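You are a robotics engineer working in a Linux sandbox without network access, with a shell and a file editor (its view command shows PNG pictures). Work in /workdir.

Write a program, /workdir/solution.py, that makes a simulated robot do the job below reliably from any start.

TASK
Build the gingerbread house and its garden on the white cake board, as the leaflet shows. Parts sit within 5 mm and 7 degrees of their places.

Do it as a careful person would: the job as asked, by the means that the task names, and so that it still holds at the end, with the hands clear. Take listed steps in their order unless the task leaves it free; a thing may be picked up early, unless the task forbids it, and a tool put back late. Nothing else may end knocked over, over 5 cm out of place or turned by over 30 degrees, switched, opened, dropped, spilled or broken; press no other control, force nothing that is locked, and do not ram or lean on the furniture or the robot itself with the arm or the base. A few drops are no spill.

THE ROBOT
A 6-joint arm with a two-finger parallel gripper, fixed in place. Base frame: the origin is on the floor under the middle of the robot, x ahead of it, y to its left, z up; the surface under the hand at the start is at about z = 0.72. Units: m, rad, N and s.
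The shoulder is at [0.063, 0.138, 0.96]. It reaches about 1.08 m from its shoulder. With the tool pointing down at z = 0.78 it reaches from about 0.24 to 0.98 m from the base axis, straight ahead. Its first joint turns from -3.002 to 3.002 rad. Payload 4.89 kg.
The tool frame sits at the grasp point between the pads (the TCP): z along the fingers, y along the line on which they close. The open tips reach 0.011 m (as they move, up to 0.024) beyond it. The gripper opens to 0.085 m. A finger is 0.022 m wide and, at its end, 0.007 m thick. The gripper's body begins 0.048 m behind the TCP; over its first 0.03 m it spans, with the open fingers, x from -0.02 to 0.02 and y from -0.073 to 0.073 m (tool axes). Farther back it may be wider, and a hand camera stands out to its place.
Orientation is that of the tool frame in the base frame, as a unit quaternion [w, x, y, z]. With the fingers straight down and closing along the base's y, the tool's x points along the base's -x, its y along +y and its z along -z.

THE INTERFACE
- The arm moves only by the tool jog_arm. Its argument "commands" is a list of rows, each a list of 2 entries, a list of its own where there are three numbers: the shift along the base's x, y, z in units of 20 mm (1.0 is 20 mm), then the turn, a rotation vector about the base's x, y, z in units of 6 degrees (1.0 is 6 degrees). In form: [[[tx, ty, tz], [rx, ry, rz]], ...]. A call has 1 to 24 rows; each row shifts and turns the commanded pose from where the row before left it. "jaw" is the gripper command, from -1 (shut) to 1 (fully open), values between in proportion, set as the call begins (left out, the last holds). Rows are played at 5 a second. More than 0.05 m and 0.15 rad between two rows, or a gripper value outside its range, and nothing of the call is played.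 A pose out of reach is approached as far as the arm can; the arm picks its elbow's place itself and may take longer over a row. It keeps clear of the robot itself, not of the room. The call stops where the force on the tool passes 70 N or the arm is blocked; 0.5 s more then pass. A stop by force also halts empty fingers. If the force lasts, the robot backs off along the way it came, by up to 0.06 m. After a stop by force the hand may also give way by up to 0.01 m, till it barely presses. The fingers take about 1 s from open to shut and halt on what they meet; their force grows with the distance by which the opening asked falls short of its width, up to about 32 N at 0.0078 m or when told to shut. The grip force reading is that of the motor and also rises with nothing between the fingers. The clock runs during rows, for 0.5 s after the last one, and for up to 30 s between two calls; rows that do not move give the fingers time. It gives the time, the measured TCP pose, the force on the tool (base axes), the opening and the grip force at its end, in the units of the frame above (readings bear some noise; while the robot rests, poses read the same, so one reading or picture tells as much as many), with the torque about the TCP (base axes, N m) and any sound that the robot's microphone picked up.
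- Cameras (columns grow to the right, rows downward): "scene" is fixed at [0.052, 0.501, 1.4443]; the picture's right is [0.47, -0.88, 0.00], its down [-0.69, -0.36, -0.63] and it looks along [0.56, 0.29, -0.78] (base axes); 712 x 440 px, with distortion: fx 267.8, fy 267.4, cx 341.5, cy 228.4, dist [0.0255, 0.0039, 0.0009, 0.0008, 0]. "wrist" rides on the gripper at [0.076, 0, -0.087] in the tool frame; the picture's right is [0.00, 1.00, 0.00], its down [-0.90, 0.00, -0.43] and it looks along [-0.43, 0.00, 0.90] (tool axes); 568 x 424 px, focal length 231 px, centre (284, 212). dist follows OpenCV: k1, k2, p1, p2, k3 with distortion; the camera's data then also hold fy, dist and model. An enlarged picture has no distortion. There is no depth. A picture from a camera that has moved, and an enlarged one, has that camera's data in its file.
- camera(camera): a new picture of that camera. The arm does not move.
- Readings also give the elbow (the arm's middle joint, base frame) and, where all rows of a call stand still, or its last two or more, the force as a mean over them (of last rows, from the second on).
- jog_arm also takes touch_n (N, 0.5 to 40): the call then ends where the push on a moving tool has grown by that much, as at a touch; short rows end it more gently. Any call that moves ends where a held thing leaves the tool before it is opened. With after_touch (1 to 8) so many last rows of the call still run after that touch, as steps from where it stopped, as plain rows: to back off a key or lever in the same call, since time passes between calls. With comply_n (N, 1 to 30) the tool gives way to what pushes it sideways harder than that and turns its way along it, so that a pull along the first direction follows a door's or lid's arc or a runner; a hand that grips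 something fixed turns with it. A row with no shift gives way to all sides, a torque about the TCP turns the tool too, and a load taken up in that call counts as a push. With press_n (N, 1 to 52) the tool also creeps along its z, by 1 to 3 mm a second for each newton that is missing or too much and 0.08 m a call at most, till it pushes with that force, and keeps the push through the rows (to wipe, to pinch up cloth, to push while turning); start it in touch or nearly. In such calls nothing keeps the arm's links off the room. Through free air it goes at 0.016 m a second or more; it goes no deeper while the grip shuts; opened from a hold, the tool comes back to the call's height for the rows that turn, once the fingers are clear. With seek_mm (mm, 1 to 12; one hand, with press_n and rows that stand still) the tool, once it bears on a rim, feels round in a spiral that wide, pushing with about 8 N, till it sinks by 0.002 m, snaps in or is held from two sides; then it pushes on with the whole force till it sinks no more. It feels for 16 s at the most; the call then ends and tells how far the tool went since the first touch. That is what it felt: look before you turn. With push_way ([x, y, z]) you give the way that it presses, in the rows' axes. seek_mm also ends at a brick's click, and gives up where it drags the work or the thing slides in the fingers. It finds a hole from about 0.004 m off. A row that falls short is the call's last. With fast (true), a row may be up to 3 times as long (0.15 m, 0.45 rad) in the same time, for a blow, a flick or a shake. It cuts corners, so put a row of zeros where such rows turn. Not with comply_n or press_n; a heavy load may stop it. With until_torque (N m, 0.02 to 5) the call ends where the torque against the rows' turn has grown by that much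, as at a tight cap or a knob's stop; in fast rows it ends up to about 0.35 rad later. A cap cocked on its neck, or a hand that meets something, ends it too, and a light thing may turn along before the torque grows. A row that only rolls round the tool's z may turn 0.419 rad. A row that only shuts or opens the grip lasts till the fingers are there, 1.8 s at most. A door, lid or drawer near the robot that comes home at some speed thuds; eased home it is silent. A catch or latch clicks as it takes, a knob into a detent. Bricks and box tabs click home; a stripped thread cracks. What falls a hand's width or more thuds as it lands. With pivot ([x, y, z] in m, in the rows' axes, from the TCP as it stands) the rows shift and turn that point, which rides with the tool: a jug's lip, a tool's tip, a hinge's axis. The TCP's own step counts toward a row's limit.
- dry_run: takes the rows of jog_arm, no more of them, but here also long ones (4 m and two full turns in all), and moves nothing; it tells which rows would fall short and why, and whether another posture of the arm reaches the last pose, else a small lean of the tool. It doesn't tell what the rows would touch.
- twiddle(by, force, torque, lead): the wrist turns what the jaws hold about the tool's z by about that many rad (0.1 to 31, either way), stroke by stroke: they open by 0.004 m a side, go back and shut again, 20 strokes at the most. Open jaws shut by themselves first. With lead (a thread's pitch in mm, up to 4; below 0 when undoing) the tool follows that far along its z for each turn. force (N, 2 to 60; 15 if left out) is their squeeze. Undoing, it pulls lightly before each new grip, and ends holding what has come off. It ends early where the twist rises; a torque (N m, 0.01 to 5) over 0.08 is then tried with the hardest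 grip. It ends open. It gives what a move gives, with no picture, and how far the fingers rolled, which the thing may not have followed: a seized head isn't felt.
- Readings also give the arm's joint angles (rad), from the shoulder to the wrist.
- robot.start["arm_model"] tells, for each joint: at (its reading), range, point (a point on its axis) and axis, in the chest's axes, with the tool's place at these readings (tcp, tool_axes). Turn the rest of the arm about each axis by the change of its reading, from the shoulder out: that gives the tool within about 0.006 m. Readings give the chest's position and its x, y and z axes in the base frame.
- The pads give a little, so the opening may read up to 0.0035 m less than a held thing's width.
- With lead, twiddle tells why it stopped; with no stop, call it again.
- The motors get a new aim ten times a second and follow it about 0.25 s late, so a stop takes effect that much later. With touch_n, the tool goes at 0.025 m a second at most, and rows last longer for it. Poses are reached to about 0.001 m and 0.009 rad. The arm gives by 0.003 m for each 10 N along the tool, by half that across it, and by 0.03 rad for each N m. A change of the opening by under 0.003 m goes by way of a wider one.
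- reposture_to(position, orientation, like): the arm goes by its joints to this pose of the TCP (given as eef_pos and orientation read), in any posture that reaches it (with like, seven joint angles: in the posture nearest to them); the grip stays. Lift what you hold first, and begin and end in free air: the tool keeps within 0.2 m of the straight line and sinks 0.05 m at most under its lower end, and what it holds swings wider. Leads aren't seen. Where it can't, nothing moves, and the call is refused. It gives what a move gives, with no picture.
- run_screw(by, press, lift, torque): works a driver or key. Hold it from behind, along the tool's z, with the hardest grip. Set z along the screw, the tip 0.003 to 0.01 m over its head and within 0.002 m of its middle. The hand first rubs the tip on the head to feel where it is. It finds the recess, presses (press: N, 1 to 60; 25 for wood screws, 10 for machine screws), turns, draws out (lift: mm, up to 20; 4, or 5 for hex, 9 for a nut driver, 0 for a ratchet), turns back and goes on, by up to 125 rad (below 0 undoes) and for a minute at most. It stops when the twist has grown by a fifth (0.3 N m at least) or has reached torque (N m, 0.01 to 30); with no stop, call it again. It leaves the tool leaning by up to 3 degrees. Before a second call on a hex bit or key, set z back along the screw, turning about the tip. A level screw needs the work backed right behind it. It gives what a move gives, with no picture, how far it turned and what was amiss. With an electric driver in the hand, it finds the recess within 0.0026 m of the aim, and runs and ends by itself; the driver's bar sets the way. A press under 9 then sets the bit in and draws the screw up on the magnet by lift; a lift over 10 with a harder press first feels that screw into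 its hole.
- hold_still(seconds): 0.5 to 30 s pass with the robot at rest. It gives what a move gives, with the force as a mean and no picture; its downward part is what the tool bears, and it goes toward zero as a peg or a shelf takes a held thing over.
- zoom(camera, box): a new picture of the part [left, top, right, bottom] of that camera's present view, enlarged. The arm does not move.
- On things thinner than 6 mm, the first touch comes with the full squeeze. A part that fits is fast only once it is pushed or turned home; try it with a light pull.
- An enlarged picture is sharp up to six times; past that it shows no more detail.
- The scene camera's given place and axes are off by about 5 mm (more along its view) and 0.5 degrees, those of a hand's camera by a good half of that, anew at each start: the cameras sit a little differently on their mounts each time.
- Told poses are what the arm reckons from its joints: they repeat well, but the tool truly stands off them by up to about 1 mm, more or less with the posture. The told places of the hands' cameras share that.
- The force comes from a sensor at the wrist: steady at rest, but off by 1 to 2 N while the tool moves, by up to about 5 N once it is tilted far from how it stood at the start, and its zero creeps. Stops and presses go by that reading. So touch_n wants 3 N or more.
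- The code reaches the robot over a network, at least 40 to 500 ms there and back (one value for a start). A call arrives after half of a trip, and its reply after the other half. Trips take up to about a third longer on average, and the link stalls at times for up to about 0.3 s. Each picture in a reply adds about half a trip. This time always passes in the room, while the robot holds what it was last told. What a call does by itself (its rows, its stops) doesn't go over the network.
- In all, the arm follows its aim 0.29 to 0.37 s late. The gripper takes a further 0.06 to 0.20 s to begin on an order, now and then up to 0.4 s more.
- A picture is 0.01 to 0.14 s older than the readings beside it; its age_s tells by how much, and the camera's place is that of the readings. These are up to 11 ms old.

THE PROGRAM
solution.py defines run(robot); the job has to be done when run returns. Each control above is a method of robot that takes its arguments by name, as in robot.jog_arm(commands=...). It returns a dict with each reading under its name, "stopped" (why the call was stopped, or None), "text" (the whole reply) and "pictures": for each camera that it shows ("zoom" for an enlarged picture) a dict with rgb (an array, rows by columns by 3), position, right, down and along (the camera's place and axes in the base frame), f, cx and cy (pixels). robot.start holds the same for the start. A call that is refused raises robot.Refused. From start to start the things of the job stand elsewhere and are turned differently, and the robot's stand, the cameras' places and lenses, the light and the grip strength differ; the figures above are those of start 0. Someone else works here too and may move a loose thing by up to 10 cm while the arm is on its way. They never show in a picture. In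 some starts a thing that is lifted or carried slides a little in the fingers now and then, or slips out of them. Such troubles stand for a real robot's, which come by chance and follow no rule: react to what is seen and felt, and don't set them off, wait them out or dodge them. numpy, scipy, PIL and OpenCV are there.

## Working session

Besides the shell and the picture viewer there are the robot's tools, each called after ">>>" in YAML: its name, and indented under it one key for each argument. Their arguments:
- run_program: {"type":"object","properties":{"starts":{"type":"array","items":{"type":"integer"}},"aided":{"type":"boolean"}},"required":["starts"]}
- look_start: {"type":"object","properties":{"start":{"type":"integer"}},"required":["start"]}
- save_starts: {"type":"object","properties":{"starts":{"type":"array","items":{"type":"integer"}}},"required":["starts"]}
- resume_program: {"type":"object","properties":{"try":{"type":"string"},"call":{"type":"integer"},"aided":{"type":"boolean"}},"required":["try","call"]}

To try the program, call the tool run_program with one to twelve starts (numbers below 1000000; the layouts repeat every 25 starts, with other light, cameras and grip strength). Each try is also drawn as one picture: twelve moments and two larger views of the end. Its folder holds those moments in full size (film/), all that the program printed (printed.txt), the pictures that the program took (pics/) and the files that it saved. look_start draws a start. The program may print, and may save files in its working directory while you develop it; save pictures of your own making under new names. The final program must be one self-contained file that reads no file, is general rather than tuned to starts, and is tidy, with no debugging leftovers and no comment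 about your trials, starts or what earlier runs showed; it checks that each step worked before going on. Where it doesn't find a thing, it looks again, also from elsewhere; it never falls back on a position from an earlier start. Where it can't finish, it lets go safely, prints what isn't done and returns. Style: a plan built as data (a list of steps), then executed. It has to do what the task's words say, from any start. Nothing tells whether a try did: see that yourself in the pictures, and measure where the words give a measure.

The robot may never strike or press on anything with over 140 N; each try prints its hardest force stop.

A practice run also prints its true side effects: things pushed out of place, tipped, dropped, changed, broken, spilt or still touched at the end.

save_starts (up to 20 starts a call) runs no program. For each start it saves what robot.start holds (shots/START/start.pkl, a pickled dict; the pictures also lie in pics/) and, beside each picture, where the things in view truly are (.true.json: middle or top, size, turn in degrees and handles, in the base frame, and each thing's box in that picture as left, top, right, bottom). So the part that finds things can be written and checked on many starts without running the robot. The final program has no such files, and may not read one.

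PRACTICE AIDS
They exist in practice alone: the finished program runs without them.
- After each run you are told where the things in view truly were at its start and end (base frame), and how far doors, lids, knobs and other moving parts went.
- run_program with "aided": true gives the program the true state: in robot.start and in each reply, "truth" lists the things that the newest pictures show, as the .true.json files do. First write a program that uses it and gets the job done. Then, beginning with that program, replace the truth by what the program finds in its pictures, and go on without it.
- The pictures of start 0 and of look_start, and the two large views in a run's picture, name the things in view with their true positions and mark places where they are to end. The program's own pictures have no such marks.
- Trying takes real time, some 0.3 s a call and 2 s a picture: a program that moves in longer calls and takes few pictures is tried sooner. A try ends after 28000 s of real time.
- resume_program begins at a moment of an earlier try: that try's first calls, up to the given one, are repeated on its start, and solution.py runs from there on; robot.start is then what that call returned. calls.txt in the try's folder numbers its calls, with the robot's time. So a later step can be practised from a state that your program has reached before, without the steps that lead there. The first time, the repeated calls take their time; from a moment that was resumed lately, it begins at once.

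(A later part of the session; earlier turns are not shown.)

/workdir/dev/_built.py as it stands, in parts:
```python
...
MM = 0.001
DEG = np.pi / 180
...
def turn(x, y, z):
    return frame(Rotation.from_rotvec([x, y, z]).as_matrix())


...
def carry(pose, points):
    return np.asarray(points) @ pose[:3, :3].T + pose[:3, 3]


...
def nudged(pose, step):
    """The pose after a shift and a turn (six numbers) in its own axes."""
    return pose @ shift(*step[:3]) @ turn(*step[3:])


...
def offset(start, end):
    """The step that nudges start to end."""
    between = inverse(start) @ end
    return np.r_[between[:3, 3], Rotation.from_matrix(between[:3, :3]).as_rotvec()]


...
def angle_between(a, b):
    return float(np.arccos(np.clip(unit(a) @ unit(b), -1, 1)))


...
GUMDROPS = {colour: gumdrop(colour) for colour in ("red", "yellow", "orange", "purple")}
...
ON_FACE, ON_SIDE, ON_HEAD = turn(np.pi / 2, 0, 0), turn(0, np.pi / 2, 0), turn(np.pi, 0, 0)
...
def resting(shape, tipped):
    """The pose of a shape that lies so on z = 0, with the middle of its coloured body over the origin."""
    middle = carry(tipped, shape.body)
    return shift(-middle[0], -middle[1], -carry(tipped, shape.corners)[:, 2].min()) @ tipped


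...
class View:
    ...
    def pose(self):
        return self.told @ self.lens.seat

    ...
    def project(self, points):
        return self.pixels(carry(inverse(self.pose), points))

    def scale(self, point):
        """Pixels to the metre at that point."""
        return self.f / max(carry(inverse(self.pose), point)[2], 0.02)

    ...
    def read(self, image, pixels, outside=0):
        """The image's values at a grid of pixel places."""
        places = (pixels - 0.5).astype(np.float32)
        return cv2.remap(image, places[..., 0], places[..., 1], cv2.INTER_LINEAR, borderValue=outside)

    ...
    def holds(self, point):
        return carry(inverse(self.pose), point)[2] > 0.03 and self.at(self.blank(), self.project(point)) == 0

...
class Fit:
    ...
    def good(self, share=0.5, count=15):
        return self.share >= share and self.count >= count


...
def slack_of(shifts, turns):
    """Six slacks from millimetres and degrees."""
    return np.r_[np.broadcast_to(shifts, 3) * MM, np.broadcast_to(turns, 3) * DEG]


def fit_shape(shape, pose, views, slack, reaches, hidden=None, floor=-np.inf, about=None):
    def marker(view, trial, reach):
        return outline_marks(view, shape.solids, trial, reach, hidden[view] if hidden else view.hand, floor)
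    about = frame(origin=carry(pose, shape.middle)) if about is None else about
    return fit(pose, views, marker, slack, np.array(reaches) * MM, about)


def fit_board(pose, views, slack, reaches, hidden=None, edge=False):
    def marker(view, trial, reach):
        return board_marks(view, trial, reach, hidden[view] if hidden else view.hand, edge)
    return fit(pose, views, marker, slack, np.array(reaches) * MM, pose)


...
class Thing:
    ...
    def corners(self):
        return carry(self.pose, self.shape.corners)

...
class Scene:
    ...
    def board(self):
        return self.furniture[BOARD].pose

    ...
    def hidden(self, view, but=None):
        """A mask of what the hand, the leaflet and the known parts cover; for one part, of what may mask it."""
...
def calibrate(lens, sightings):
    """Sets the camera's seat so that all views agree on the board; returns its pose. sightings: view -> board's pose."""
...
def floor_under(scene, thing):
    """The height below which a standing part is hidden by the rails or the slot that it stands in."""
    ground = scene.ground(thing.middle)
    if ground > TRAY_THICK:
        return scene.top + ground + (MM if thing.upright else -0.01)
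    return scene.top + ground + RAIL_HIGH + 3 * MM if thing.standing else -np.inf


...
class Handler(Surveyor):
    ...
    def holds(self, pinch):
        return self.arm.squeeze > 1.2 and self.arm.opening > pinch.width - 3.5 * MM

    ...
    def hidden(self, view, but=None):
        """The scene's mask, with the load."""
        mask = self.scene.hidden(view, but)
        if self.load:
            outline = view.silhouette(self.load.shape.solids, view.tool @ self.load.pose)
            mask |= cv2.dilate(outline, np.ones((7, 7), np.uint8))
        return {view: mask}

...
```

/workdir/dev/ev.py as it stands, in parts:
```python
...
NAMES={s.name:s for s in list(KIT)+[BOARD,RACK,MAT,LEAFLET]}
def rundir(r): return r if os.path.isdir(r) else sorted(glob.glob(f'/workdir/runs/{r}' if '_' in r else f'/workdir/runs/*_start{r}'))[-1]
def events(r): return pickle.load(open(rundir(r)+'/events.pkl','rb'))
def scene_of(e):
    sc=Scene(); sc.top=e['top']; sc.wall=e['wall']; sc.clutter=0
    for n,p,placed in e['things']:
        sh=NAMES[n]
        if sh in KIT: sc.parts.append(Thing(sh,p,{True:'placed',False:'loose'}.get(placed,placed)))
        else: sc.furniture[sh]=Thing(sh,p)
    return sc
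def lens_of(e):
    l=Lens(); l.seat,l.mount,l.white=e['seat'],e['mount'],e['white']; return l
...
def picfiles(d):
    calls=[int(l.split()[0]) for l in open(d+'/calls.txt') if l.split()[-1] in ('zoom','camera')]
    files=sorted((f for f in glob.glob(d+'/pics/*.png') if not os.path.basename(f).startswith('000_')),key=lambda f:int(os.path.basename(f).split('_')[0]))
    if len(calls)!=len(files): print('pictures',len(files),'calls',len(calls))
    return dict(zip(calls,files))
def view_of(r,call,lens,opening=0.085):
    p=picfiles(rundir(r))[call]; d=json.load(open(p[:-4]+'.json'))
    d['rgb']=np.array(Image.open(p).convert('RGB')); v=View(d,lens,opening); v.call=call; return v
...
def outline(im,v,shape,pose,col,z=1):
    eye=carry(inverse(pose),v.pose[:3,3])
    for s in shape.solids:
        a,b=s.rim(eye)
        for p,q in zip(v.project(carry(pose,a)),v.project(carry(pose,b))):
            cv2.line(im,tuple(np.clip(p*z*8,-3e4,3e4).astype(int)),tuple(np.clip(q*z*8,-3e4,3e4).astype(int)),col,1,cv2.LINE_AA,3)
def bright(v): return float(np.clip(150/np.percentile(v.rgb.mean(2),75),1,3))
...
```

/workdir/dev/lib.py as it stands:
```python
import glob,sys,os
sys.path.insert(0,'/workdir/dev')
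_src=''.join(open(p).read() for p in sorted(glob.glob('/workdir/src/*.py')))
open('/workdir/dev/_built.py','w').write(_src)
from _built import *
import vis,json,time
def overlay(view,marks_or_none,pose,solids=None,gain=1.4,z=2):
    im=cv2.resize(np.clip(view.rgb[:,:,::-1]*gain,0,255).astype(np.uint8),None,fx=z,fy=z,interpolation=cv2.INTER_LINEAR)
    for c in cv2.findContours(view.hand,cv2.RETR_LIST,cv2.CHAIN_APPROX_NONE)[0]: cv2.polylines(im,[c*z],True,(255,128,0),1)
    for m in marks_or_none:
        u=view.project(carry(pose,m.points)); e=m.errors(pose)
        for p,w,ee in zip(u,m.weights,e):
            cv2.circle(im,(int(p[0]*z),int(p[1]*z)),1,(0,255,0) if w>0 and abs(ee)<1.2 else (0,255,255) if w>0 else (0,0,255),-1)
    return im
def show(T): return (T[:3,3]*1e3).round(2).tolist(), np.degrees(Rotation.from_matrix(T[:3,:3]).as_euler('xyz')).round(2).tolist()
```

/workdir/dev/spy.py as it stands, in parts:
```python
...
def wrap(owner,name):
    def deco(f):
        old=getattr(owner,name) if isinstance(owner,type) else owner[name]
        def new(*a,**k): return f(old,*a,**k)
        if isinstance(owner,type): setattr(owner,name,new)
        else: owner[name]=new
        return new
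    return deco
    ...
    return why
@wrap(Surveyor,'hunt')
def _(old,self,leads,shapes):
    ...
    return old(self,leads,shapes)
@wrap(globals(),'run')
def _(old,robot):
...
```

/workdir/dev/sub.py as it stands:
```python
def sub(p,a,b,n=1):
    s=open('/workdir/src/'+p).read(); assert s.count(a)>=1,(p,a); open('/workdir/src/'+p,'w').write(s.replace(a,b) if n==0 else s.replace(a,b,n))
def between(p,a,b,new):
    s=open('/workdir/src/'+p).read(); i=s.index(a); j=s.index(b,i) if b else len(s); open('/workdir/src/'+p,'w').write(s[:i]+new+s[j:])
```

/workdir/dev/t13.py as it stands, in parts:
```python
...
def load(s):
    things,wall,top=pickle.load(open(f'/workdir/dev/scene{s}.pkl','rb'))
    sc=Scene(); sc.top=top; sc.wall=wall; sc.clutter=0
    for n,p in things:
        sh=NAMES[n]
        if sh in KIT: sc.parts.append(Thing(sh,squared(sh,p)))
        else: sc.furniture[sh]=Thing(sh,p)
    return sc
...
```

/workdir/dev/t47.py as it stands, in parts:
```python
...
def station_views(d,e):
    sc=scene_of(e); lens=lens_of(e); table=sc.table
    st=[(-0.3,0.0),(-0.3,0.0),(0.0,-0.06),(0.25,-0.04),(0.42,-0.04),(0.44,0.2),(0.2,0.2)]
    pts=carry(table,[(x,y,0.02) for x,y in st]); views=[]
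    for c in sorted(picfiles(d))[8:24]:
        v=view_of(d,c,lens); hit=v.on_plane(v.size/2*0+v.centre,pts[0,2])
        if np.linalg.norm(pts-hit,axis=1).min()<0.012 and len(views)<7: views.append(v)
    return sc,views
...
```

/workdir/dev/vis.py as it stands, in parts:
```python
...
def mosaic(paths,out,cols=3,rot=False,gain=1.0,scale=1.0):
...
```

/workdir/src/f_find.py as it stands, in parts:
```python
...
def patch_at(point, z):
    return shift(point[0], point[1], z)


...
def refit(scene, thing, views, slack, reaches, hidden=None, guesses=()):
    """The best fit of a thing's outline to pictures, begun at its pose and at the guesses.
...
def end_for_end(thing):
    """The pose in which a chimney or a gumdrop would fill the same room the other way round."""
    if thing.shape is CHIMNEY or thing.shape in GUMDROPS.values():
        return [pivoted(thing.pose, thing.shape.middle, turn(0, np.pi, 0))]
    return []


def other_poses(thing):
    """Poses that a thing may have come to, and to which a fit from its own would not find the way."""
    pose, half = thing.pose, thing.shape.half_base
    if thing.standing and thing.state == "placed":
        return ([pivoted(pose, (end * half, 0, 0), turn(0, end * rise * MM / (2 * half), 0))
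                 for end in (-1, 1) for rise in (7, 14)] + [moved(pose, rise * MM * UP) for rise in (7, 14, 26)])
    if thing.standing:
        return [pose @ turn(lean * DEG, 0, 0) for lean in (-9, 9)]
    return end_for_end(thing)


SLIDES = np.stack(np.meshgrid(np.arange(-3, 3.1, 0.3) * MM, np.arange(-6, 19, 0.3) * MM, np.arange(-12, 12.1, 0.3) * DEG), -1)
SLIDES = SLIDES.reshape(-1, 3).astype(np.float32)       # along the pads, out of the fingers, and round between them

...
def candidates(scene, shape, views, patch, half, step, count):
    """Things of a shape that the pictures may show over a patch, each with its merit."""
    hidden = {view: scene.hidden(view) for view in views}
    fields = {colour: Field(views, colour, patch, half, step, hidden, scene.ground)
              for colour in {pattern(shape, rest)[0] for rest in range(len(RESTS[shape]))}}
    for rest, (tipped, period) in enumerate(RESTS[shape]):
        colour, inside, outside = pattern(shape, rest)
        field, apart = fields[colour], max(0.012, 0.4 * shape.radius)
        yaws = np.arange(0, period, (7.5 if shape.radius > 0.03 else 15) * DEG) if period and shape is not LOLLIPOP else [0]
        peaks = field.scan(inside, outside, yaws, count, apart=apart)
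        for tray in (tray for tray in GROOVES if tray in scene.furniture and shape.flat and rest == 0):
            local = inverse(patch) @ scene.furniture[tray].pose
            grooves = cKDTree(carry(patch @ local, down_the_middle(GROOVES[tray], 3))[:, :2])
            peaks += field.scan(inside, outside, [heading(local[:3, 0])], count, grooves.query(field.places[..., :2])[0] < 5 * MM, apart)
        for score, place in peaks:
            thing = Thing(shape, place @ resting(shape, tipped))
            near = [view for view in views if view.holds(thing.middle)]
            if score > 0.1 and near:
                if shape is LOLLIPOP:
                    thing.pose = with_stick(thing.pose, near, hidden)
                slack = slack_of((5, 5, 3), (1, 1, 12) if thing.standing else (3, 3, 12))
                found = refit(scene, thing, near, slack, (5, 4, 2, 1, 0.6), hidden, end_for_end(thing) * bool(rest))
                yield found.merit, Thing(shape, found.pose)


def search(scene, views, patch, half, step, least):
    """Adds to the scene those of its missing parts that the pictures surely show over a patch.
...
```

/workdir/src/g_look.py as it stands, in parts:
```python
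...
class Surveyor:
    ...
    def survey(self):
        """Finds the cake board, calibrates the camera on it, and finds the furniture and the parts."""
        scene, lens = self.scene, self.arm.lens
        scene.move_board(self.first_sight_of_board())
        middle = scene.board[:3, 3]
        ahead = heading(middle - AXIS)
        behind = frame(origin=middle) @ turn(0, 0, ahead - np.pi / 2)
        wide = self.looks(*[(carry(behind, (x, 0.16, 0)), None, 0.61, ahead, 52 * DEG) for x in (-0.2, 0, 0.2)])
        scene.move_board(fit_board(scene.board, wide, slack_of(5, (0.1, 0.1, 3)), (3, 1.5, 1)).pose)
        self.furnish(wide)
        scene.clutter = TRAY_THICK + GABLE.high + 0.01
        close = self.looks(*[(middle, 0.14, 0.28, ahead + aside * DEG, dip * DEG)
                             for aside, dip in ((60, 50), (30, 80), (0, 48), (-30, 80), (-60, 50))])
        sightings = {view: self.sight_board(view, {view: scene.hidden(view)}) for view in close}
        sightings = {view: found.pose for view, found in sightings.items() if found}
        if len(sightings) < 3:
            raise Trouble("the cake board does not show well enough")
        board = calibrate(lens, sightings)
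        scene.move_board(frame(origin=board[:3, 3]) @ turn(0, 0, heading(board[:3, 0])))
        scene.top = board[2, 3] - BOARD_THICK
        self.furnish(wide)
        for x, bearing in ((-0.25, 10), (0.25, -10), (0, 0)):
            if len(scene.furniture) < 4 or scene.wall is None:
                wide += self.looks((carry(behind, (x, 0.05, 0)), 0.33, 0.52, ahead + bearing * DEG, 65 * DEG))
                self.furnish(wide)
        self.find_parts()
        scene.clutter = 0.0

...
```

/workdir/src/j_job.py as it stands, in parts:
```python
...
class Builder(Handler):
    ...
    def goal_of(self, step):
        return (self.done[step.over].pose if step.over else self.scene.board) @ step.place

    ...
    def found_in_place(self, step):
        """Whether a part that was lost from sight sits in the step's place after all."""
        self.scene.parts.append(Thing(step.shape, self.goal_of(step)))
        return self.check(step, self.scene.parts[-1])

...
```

View /workdir/pics/m1.png

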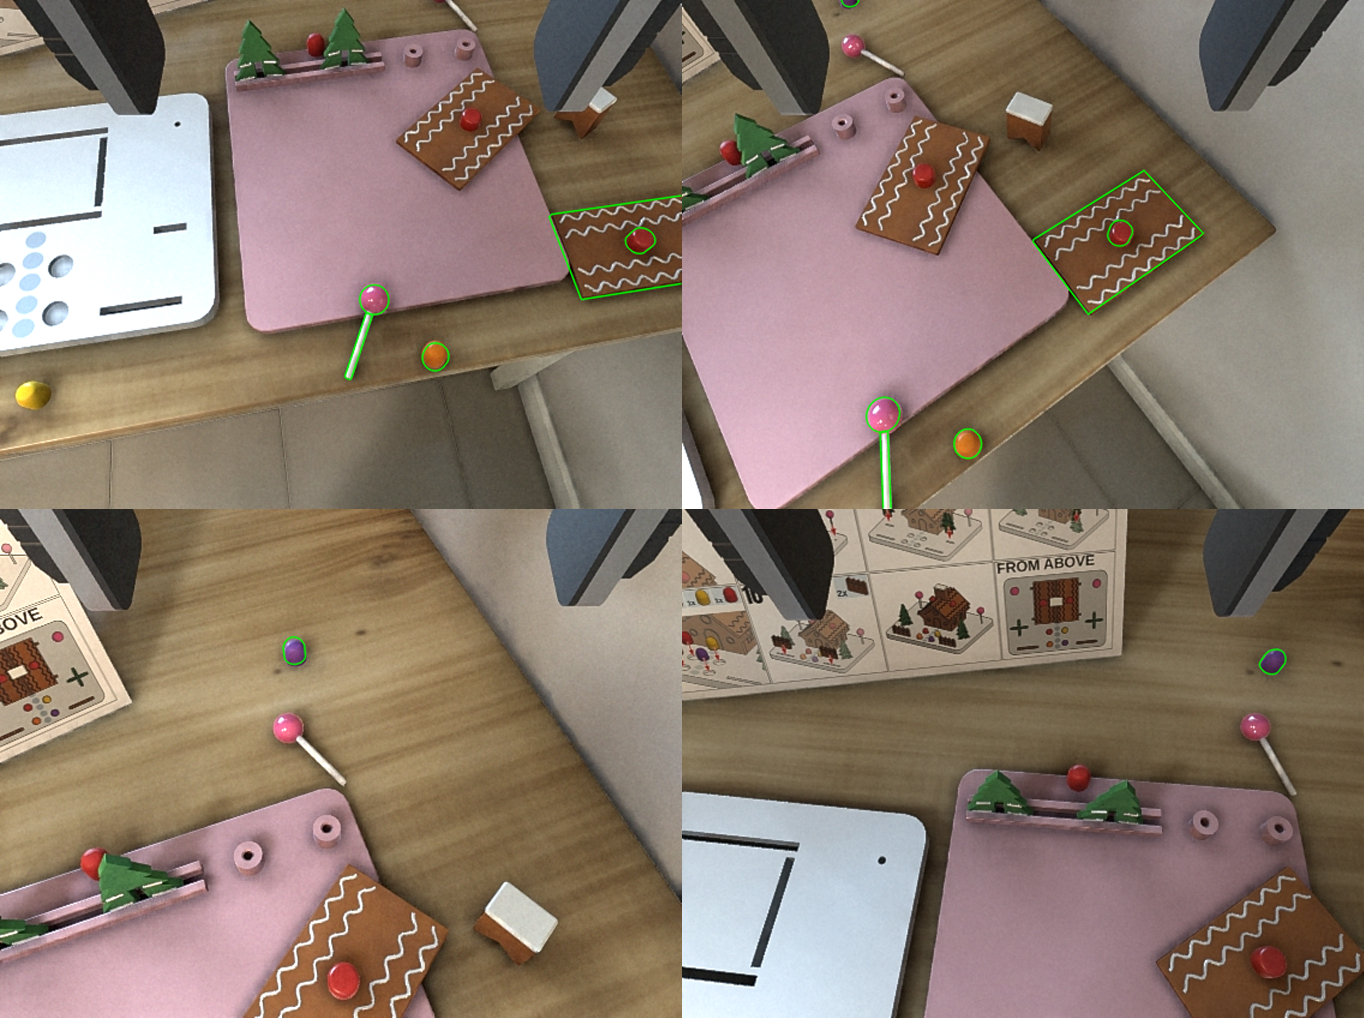

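View /workdir/pics/m.png

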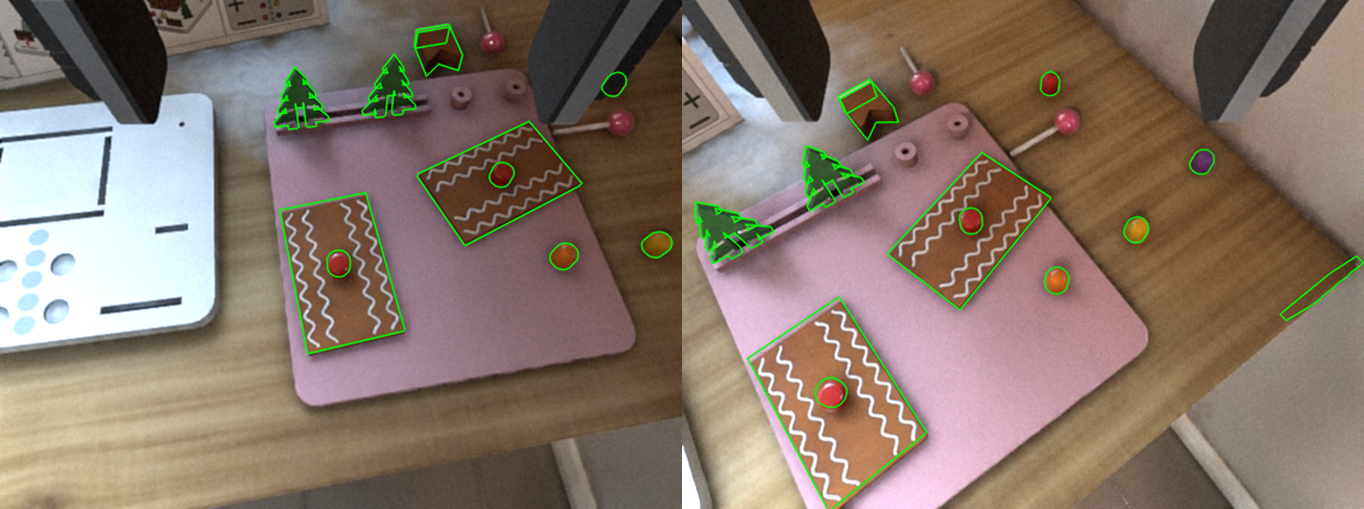

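```bash
cd /workdir/dev; cat > t49.py <<'E'
"""per-view disagreement in the station views"""
from t47 import *
for r in sys.argv[1:]:
  d=rundir(r); e=next(e for e in events(d) if e['kind']=='survey')
  sc,views=station_views(d,e)
  print(r,'seat',(offset(np.eye(4),e['seat'])*1e3).round(1))
  for v in views:
    j=json.load(open(picfiles(d)[v.call][:-4]+'.json')); ds=[]
    for q in sc.parts:
        if v.holds(q.middle):
            f=fit_shape(q.shape,q.pose,[v],slack_of(4,0.01),(4,2,1),{v:sc.hidden(v,q)},floor_under(sc,q))
            if f.good(0.7,12): ds.append(v.project(carry(f.pose,q.shape.body))-v.project(q.middle))
    print('  ',v.call,'age',j.get('age_s'),'n',len(ds),'px',np.round(np.median(ds,0),1) if ds else '', np.round(np.std(ds,0),1) if ds else '')
E
python3 t49.py 635 617 636 600; head -8 ../runs/031_start635/calls.txt; head -8 ../runs/031_start636/calls.txt
```

```text
635 seat [-1.1 -1.7  5.4  0.6  1.9  0.2]
   24 age 0.03 n 8 px [ 0.1 -0.6] [0.2 0.4]
   26 age 0.049 n 8 px [0.1 0.5] [0.2 0.4]
   28 age 0.051 n 2 px [ 0.7 -1.5] [1.1 1.5]
   30 age 0.048 n 8 px [1.1 0.7] [1.  1.7]
   32 age 0.038 n 7 px [ 0.1 -0.8] [1.2 1.2]
   34 age 0.038 n 6 px [-0.7 -0.9] [1.5 2.1]
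   36 age 0.05 n 5 px [0.  0.8] [1.2 1.7]
617 seat [-1.6  1.4  7.9 -1.4 -4.9  3.8]
   20 age 0.024 n 6 px [0.3 0.3] [1.1 0.3]
   22 age 0.034 n 8 px [-0.2 -0. ] [0.5 0.6]
   24 age 0.03 n 4 px [-0.7 -0.5] [1.3 1.6]
   26 age 0.021 n 8 px [-0.8 -0.3] [1.  0.3]
   28 age 0.039 n 7 px [0.3 0.8] [1.  0.7]
   30 age 0.033 n 5 px [ 1.5 -0.2] [1.5 1.4]
   32 age 0.024 n 4 px [-0.4 -1.1] [0.7 0.6]
636 seat [-0.6  0.4  1.   0.4 -1.5  3.9]
   20 age 0.022 n 8 px [0.2 0. ] [0.1 0.1]
   22 age 0.023 n 8 px [-0.1 -0. ] [0.1 0.1]
   24 age 0.05 n 7 px [ 0.1 -0.7] [0.3 0.6]
   26 age 0.037 n 9 px [ 0. -0.] [0.2 0.1]
   28 age 0.041 n 9 px [-0.2  0.2] [0.3 0.1]
   30 age 0.038 n 3 px [1.7 0. ] [0.7 0.3]
   32 age 0.049 n 3 px [ 1.4 -0.4] [0.1 0.2]
600 seat [ 3.7 -0.3 -3.3  1.2 -2.1  1.5]
   20 age 0.027 n 8 px [0.2 0. ] [0.1 0.1]
   22 age 0.042 n 8 px [-0.2  0. ] [0.1 0.1]
   24 age 0.04 n 4 px [-0.1 -0.4] [0.2 0.6]
   26 age 0.031 n 9 px [-0.2 -0.2] [0.2 0.1]
   28 age 0.033 n 10 px [0.1 0.1] [0.3 0.2]
   30 age 0.025 n 5 px [0.3 0.2] [0.3 0.2]
   32 age 0.05 n 5 px [ 0.4 -0.2] [0.3 0.1]
1 4.6 s jog_arm
2 4.8 s camera
3 6.6 s jog_arm
4 6.8 s camera
5 9.4 s jog_arm
6 9.6 s camera
7 13.0 s jog_arm
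8 13.3 s camera
1 2.6 s jog_arm
2 2.8 s camera
3 6.9 s jog_arm
4 7.0 s camera
5 9.7 s jog_arm
6 9.8 s camera
7 12.5 s jog_arm
8 12.7 s camera
```

```bash
cd /workdir/dev; cat > t50.py <<'E'
"""bundle: does another seat explain the station views?"""
from t47 import *
for r in sys.argv[1:]:
  d=rundir(r); e=next(e for e in events(d) if e['kind']=='survey')
  sc,views=station_views(d,e); lens=views[0].lens
  j=json.load(open(picfiles(d)[2][:-4]+'.json')); print(r,{k:j[k] for k in j if k in('f','fy','dist','cx','cy')},'board z %.1f'%(sc.board[2,3]*1e3))
  obs=[]
  for v in views:
    for i,q in enumerate(sc.parts):
        if v.holds(q.middle):
            f=fit_shape(q.shape,q.pose,[v],slack_of(4,0.01),(4,2,1),{v:sc.hidden(v,q)},floor_under(sc,q))
            if f.good(0.7,12): obs.append((v,i,v.project(carry(f.pose,q.shape.body))))
  P=np.array([q.middle for q in sc.parts]); s0=lens.seat
  def res(x,k):
    lens.seat=nudged(s0,x[:6]*1e-3*k); Q=P+x[6:].reshape(-1,3)*1e-3
    return np.r_[np.concatenate([v.project(Q[i])-p for v,i,p in obs]),x*0.02]
  for k in (0,1):
    s=least_squares(res,np.zeros(6+P.size),args=(k,),loss='soft_l1',f_scale=0.3); rr=res(s.x,k)[:2*len(obs)]
    print('  k',k,'rms %.2f med %.2f'%(rr.std(),np.median(abs(rr))),'seat',(offset(np.eye(4),lens.seat)*1e3).round(1),'dz',np.median(s.x[6:].reshape(-1,3),0).round(1))
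    if k==0: print('     per view',[ (v.call,np.mean([rr[2*n:2*n+2] for n,o in enumerate(obs) if o[0] is v],0).round(1).tolist()) for v in views if any(o[0] is v for o in obs)])
E
python3 t50.py 635 617 636 633; grep -h "SURVEY" ../runs/031*/log.txt ../runs/028*/log.txt | cut -c1-110;  grep -h "cake board" ../runs/031*/log.txt ../runs/028*/log.txt | cut -c1-110
```

```text
635 {'f': 231.1, 'cx': 284.0, 'cy': 212.0} board z 737.7
  k 0 rms 1.03 med 0.43 seat [-1.1 -1.7  5.4  0.6  1.9  0.2] dz [-0.2 -0.1 -0.1]
     per view [(24, [0.0, 0.6]), (26, [-0.2, -0.6]), (28, [-0.1, 0.2]), (30, [-0.8, -0.7]), (32, [0.0, 0.6]), (34, [1.8, 0.3]), (36, [0.4, -1.3])]
  k 1 rms 0.27 med 0.07 seat [-0.8 -1.3  4.4  1.7 -2.9 11.8] dz [ 0.5 -1.2  0.1]
617 {'f': 231.1, 'cx': 284.0, 'cy': 212.0} board z 737.7
  k 0 rms 0.78 med 0.19 seat [-1.6  1.4  7.9 -1.4 -4.9  3.8] dz [-0.2 -0.2  0.5]
     per view [(20, [-0.1, -0.1]), (22, [0.1, 0.2]), (24, [0.1, 0.2]), (26, [0.6, 0.3]), (28, [0.1, -0.8]), (30, [-1.0, -0.2]), (32, [-0.8, 0.7])]
  k 1 rms 0.13 med 0.05 seat [-3.5  3.3  7.6  1.9  0.2 -2.8] dz [ 0.3 -0.2  0.7]
636 {'f': 231.1, 'cx': 284.0, 'cy': 212.0} board z 738.5
  k 0 rms 0.39 med 0.06 seat [-0.6  0.4  1.   0.4 -1.5  3.9] dz [-0.1 -0.1  0.1]
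     per view [(20, [-0.0, -0.0]), (22, [0.0, 0.1]), (24, [0.0, 0.5]), (26, [0.1, -0.1]), (28, [0.2, -0.2]), (30, [-0.8, -0.2]), (32, [-0.9, 0.3])]
  k 1 rms 0.15 med 0.08 seat [-1.2  1.2  0.1  1.9  0.2  0.8] dz [-0.5 -0.3  0.6]
633 {'f': 231.1, 'cx': 284.0, 'cy': 212.0} board z 737.7
  k 0 rms 0.62 med 0.27 seat [-1.5  0.7  2.6 -2.9  4.3 -4.3] dz [-0.2 -0.   0.3]
     per view [(20, [0.0, 0.4]), (22, [-0.2, -0.4]), (24, [-0.1, -0.1]), (26, [-0.3, -0.2]), (28, [-0.1, 0.4]), (30, [0.9, 0.1]), (32, [1.3, -0.8])]
  k 1 rms 0.21 med 0.06 seat [-1.3  1.   2.8 -2.6  1.7  2.3] dz [ 0.  -0.7  0.1]
SURVEY done c36 t72 cpu 19 seat [0.0, -1.1, -0.7, -2.8, -1.4, -3.4] white [-0.13  0.09] missing [] wall ([954.
SURVEY done c32 t55 cpu 18 seat [-0.8, -2.2, 2.3, -6.1, -2.3, 1.0] white [-0.1   0.07] missing [] wall ([877.4
SURVEY done c32 t52 cpu 18 seat [1.5, -1.0, 0.0, 3.9, -1.7, 0.0] white [-0.06  0.01] missing [] wall ([949.4, 
SURVEY done c53 t104 cpu 24 seat [4.2, -2.7, 2.3, 0.2, 0.0, 4.9] white [-0.15  0.12] missing [] wall ([847.6, 
SURVEY done c58 t122 cpu 27 seat [-1.5, 0.7, 2.6, -2.9, 4.3, -4.3] white [-0.1  0.1] missing [] wall ([925.1, 
SURVEY done c81 t150 cpu 24 seat [-0.7, 1.7, -2.9, -0.5, -0.6, 0.3] white [-0.14  0.1 ] missing [] wall ([844.
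SURVEY done c64 t138 cpu 31 seat [-1.1, -1.7, 5.4, 0.6, 1.9, 0.2] white [-0.07  0.05] missing [] wall ([884.9,
SURVEY done c32 t57 cpu 18 seat [-0.6, 0.4, 1.0, 0.4, -1.5, 3.9] white [-0.03  0.03] missing [] wall ([963.3, 
SURVEY done c36 t83 cpu 21 seat [-0.6, -0.0, 0.1, -0.9, -0.8, -4.8] white [-0.14  0.09] missing [] wall ([841.
SURVEY done c32 t54 cpu 18 seat [2.5, -0.6, 0.3, 0.7, -6.7, 3.0] white [-0.11  0.08] missing [] wall ([844.3, 
SURVEY done c32 t47 cpu 14 seat [3.4, 0.1, -3.8, 1.8, -1.3, 0.6] white [-0.05  0.03] missing [] wall ([878.2, 
SURVEY done c36 t70 cpu 16 seat [2.0, -0.5, -1.8, -0.1, 3.0, -0.5] white [-0.06  0.07] missing [] wall ([958.7
SURVEY done c36 t59 cpu 17 seat [-2.5, -0.1, -4.8, 0.4, 2.8, 1.5] white [-0.13  0.11] missing [] wall ([812.9,
SURVEY done c36 t67 cpu 20 seat [-0.6, -1.0, -3.5, -6.0, -6.5, 1.2] white [-0.13  0.09] missing [] wall ([843.
SURVEY done c32 t42 cpu 14 seat [-2.1, 0.0, 1.2, 1.1, 0.1, 3.4] white [-0.12  0.09] missing [] wall ([870.2, 3
SURVEY done c56 t101 cpu 28 seat [-1.6, 1.4, 7.9, -1.4, -4.9, 3.8] white [-0.14  0.09] missing [] wall ([877.2
SURVEY done c36 t51 cpu 20 seat [-2.2, -1.5, -0.9, -4.2, 0.0, 7.0] white [-0.05  0.02] missing [] wall ([844.7
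SURVEY done c36 t60 cpu 17 seat [-0.5, 0.4, -2.4, 2.8, -4.9, 5.3] white [-0.12  0.09] missing [] wall ([840.4,
     cake board [536.8, 530.0, 729.2] [0.0, 0.0, -45.1]
     cake board [461.0, 391.6, 729.0] [0.0, 0.0, -46.6]
     cake board [563.2, 400.5, 728.7] [0.0, 0.0, -45.4]
     cake board [420.5, 562.1, 729.0] [0.0, 0.0, -44.0]
     cake board [508.8, 597.4, 728.7] [0.0, 0.0, -46.8]
     cake board [405.2, 396.1, 728.8] [0.0, 0.0, 130.8]
     cake board [452.4, 357.6, 728.7] [0.0, 0.0, -45.6]
     cake board [539.2, 541.2, 729.5] [0.0, 0.0, -40.3]
     cake board [430.4, 351.3, 728.9] [0.0, 0.0, -130.3]
     cake board [414.5, 419.1, 729.3] [0.0, 0.0, 26.4]
     cake board [480.8, 475.9, 729.0] [0.0, 0.0, -42.6]
     cake board [538.3, 530.4, 728.5] [0.0, 0.0, -44.9]
     cake board [509.9, 597.4, 729.1] [0.0, 0.0, -47.3]
     cake board [404.0, 395.9, 728.0] [0.0, 0.0, 130.8]
     cake board [471.7, 471.2, 729.0] [0.0, 0.0, -41.0]
     cake board [433.8, 437.4, 728.7] [0.0, 0.0, -140.4]
     cake board [431.2, 351.0, 728.4] [0.0, 0.0, -130.1]
     cake board [413.2, 418.9, 728.8] [0.0, 0.0, 26.2]
```

```bash
cd /workdir/dev; cat > t51.py <<'E'
"""calibration with more views, judged by the parts' bundle residual"""
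from t47 import *
for r in sys.argv[1:]:
  d=rundir(r); e=next(e for e in events(d) if e['kind']=='survey')
  sc,views=station_views(d,e); lens=views[0].lens; s0=lens.seat
  obs=[]
  for v in views:
    for i,q in enumerate(sc.parts):
        if v.holds(q.middle):
            f=fit_shape(q.shape,q.pose,[v],slack_of(4,0.01),(4,2,1),{v:sc.hidden(v,q)},floor_under(sc,q))
            if f.good(0.7,12): obs.append((v,i,v.project(carry(f.pose,q.shape.body))))
  P=np.array([q.middle for q in sc.parts])
  def judge(tag,seat,k=0,more=''):
    def res(x):
        lens.seat=nudged(seat,x[:6]*1e-3*k); Q=P+x[6:].reshape(-1,3)*1e-3
        return np.r_[np.concatenate([v.project(Q[i])-p for v,i,p in obs]),x*0.02]
    s=least_squares(res,np.zeros(6+P.size),loss='soft_l1',f_scale=0.3); rr=res(s.x)[:2*len(obs)]
    print(r,tag,'p75 %.2f med %.2f'%(np.percentile(abs(rr),75),np.median(abs(rr))),'seat',(offset(np.eye(4),lens.seat)*1e3).round(1),more)
  judge('was     ',s0); judge('bundle  ',s0,1); lens.seat=s0
  files=picfiles(d); allv=[view_of(d,c,lens) for c in sorted(files) if c<views[0].call]
  wide=[v for v in allv if v.f<232][-3:]; close=[v for v in allv if v.f>232][:5]
  def sight(v):
    f=fit_board(sc.board,[v],slack_of(4,(0.3,0.3,1.5)),(4,3,1.5,0.7)); return f.pose if f.good(0.55,25) else None
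  S={v:sight(v) for v in close+wide+views}
  for tag,vs in (('c+w     ',close+wide),('c+s     ',close+views),('c+w+s   ',close+wide+views)):
    lens.seat=s0; ss={v:S[v] for v in vs if S[v] is not None}
    b=calibrate(lens,ss); judge(tag,lens.seat,0,'n %d z %.1f'%(len(ss),b[2,3]*1e3))
E
python3 t51.py 635 617 636 633 632 609
```

```text
635 was      p75 0.83 med 0.43 seat [-1.1 -1.7  5.4  0.6  1.9  0.2] 
635 bundle   p75 0.17 med 0.07 seat [-0.8 -1.3  4.4  1.7 -2.9 11.8] 
635 c+w      p75 0.25 med 0.11 seat [ 0.6 -1.6  5.4  0.9 -4.4 10.8] n 8 z 737.7
635 c+s      p75 0.23 med 0.12 seat [ 0.6 -1.3  5.4  1.7 -4.1 11. ] n 10 z 737.8
635 c+w+s    p75 0.23 med 0.12 seat [ 0.6 -1.4  5.4  1.4 -4.3 11. ] n 13 z 737.7
617 was      p75 0.65 med 0.19 seat [-1.6  1.4  7.9 -1.4 -4.9  3.8] 
617 bundle   p75 0.10 med 0.05 seat [-3.5  3.3  7.6  1.9  0.2 -2.8] 
617 c+w      p75 0.18 med 0.09 seat [-2.8  1.9  7.8  0.2 -0.6 -2.8] n 8 z 737.8
617 c+s      p75 0.15 med 0.07 seat [-2.6  1.5  8.  -0.9 -1.1 -3.5] n 10 z 737.7
617 c+w+s    p75 0.16 med 0.07 seat [-2.7  1.7  7.9 -0.3 -0.8 -3.6] n 13 z 737.8
636 was      p75 0.34 med 0.06 seat [-0.6  0.4  1.   0.4 -1.5  3.9] 
636 bundle   p75 0.15 med 0.08 seat [-1.2  1.2  0.1  1.9  0.2  0.8] 
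636 c+w      p75 0.17 med 0.09 seat [-1.2  0.8  1.   1.7  0.5  0.7] n 8 z 738.5
636 c+s      p75 0.17 med 0.09 seat [-1.2  0.8  1.   1.8  0.6  0.1] n 10 z 738.5
636 c+w+s    p75 0.17 med 0.09 seat [-1.3  0.8  1.   1.9  0.7  0.2] n 13 z 738.5
633 was      p75 0.49 med 0.27 seat [-1.5  0.7  2.6 -2.9  4.3 -4.3] 
633 bundle   p75 0.13 med 0.06 seat [-1.3  1.   2.8 -2.6  1.7  2.3] 
633 c+w      p75 0.17 med 0.07 seat [-0.6  1.   2.6 -1.8  0.9  2.2] n 8 z 737.7
633 c+s      p75 0.17 med 0.09 seat [-0.6  1.2  2.6 -1.1  0.8  2.8] n 10 z 737.7
633 c+w+s    p75 0.18 med 0.09 seat [-0.5  1.2  2.6 -1.3  0.8  2.8] n 13 z 737.7
632 was      p75 0.52 med 0.16 seat [ 4.2 -2.7  2.3  0.2  0.   4.9] 
632 bundle   p75 0.14 med 0.06 seat [ 4.7 -1.9  0.7  1.  -1.1 -0.8] 
632 c+w      p75 0.16 med 0.07 seat [ 3.6 -2.3  2.3  1.3  2.3  0.9] n 8 z 738.0
632 c+s      p75 0.18 med 0.08 seat [ 3.5 -2.4  2.3  1.2  2.6 -0.2] n 10 z 738.0
632 c+w+s    p75 0.18 med 0.08 seat [ 3.5 -2.4  2.2  1.3  2.6 -0.1] n 13 z 738.0
609 was      p75 0.15 med 0.07 seat [-0.6 -1.  -3.5 -6.  -6.5  1.2] 
609 bundle   p75 0.05 med 0.02 seat [-1.9 -1.4 -2.  -7.  -5.4  1.6] 
609 c+w      p75 0.15 med 0.08 seat [-0.6 -1.  -3.5 -5.9 -6.5  1.2] n 8 z 737.1
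609 c+s      p75 0.14 med 0.07 seat [-0.5 -1.  -3.4 -6.1 -6.9  1.3] n 10 z 737.2
609 c+w+s    p75 0.15 med 0.07 seat [-0.5 -0.9 -3.5 -6.  -6.9  1.4] n 13 z 737.2
```

```bash
cd /workdir/dev; python3 - <<'E'
from sub import *
sub('g_look.py',"scene.hidden(view)}) for view in close}","scene.hidden(view)}) for view in close + wide}")
sub('g_look.py',"if len(sightings) < 3:","if len(sightings) < 4:")
sub('f_find.py',"yield found.merit, Thing(shape, found.pose)","yield found.merit * (1 if len(near) > 1 else 0.75), Thing(shape, found.pose)")
sub('f_find.py','''    if thing.standing:
        return [pose @ turn(lean * DEG, 0, 0) for lean in (-9, 9)]
    return end_for_end(thing)
''','''    if thing.standing:
        return [pose @ turn(lean * DEG, 0, 0) for lean in (-9, 9)]
    if thing.shape in GUMDROPS.values():
        under = patch_at(thing.middle, thing.corners[:, 2].min())
        return [under] + [under @ turn(0, 0, yaw * DEG) @ resting(thing.shape, ON_SIDE) for yaw in range(0, 360, 45)]
    return end_for_end(thing)
''')
sub('j_job.py','''        self.scene.parts.append(Thing(step.shape, self.goal_of(step)))
''','''        self.begun.remove(step)
        self.scene.parts.append(Thing(step.shape, self.goal_of(step)))
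''')
s=open('spy.py').read()
i=s.index("@wrap(Surveyor,'hunt')"); j=s.index("@wrap(globals(),'run')")
open('spy.py','w').write(s[:i]+s[j:])
E
cat > t52.py <<'E'
"""gumdrop and lollipop refits again: old merit (log) against new"""
from ev import *
import re
for g in sys.argv[1:]:
  for d in sorted(glob.glob(f'/workdir/runs/{g}*')):
    log=open(d+'/log.txt').read(); out=[]
    for e in events(d):
        if e['kind']!='refit' or not ('gumdrop' in e['name']): continue
        c,op=e['views'][0]; sc=scene_of(e); v=view_of(d,c,lens_of(e),op)
        th=next((t for t in sc.parts if np.allclose(t.pose,e['prior'])),None)
        if th is None: continue
        old=float(re.search(r'refit c%d \w+ gumdrop merit (\S+)'%c,log).group(1))
        t0=time.time(); f=refit(sc,th,[v],e['slack'],e['reaches'],guesses=other_poses(th) if e['reaches'][0]==5 else ())
        dd,an=np.linalg.norm(carry(f.pose,th.shape.body)-carry(e['fitted'],th.shape.body)),angle_between(f.pose[:3,2],e['fitted'][:3,2])
        if f.merit<0.65 or old<0.5 or dd>1.2*MM or an>8*DEG: out.append('%d%s %.2f>%.2f %.1f/%.0f'%(c,e['name'][0],old,f.merit,dd*1e3,an/DEG))
    print(os.path.basename(d),' | '.join(out),flush=True)
E
(python3 t52.py 028 > /tmp/a.txt &); python3 t52.py 031; sleep 5; cat /tmp/a.txt
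```

```text
031_start628 495r 0.00>0.00 0.0/0
031_start630 485r 0.00>0.00 0.0/0 | 528o 0.00>0.00 2.1/90
031_start631 509o 0.35>0.64 0.1/0
031_start632 415r 0.00>0.00 2.0/90 | 421y 0.39>0.80 1.7/89 | 423y 0.44>0.65 0.0/0 | 429y 0.00>0.00 0.4/0 | 432y 0.00>0.00 3.2/88 | 442o 0.41>0.83 0.1/1 | 444o 0.45>0.70 0.1/0 | 446o 0.39>0.80 0.1/1 | 452o 0.44>0.81 0.1/2 | 454o 0.48>0.74 0.1/0 | 456o 0.41>0.77 0.0/0 | 462o 0.39>0.82 0.1/2 | 464o 0.48>0.73 0.1/0 | 466o 0.44>0.80 0.1/1
031_start633 531r 0.00>0.00 0.2/0 | 537r 0.00>0.00 0.1/0 | 543r 0.00>0.00 0.2/0 | 601o 0.46>0.76 0.0/0 | 605p 0.35>0.91 0.1/2 | 607p 0.30>0.89 0.2/1 | 609p 0.28>0.87 0.1/1 | 615p 0.41>0.89 0.1/1 | 617p 0.33>0.91 0.1/1 | 619p 0.36>0.89 0.1/0
031_start634 496o 0.41>0.79 0.1/0
031_start635 470p 0.89>0.93 1.9/88 | 489p 0.67>0.93 1.4/90 | 493p 0.39>0.39 0.1/0 | 507p 0.22>0.91 1.7/92 | 509p 0.32>0.56 3.8/89 | 511p 0.38>0.59 1.4/89
031_start636 
031_start644 
031_start647 
028_start600 
028_start603 449o 0.32>0.72 2.3/0 | 451o 0.44>0.63 0.1/0 | 453o 0.35>0.77 0.1/0
028_start608 745o 0.35>0.79 0.2/0 | 749o 0.49>0.78 0.1/0
028_start609 
028_start614 
028_start617 468y 0.37>0.83 0.1/0
028_start619 670y 0.47>0.83 0.1/0 | 699o 0.35>0.78 0.2/0
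028_start622 548o 0.42>0.74 0.1/0
```

```bash
cd /workdir/dev; cat > t53.py <<'E'
"""t53.py RUN call... : raw crops round the fitted thing with its outline"""
from ev import *
r=sys.argv[1]; E=events(r); ims=[]
for c in map(int,sys.argv[2:]):
    e=next(e for e in E if any(k==c for k,_ in e.get('views',[])) and 'name' in e); v=view_of(r,c,lens_of(e),dict(e['views'])[c]); sh=NAMES[e['name']]
    im=np.clip(v.rgb[:,:,::-1]*bright(v),0,255).astype(np.uint8).copy(); outline(im,v,sh,e['fitted'],(0,255,0))
    p=v.project(carry(e['fitted'],sh.middle)); h=int(sh.radius*1.5*v.scale(e['fitted'][:3,3]))
    im=cv2.resize(cv2.getRectSubPix(im,(2*h,2*h),tuple(map(float,p))),(280,280),interpolation=cv2.INTER_CUBIC); im=cv2.rotate(im,cv2.ROTATE_180)
    cv2.putText(im,str(c),(4,16),0,0.55,(255,255,255),1); ims.append(im)
vis.mosaic(ims,'/workdir/pics/m.png',min(4,len(ims)))
E
python3 t53.py 635 470 474 481 489 493 499 507 517
```

```text
(no output)
```

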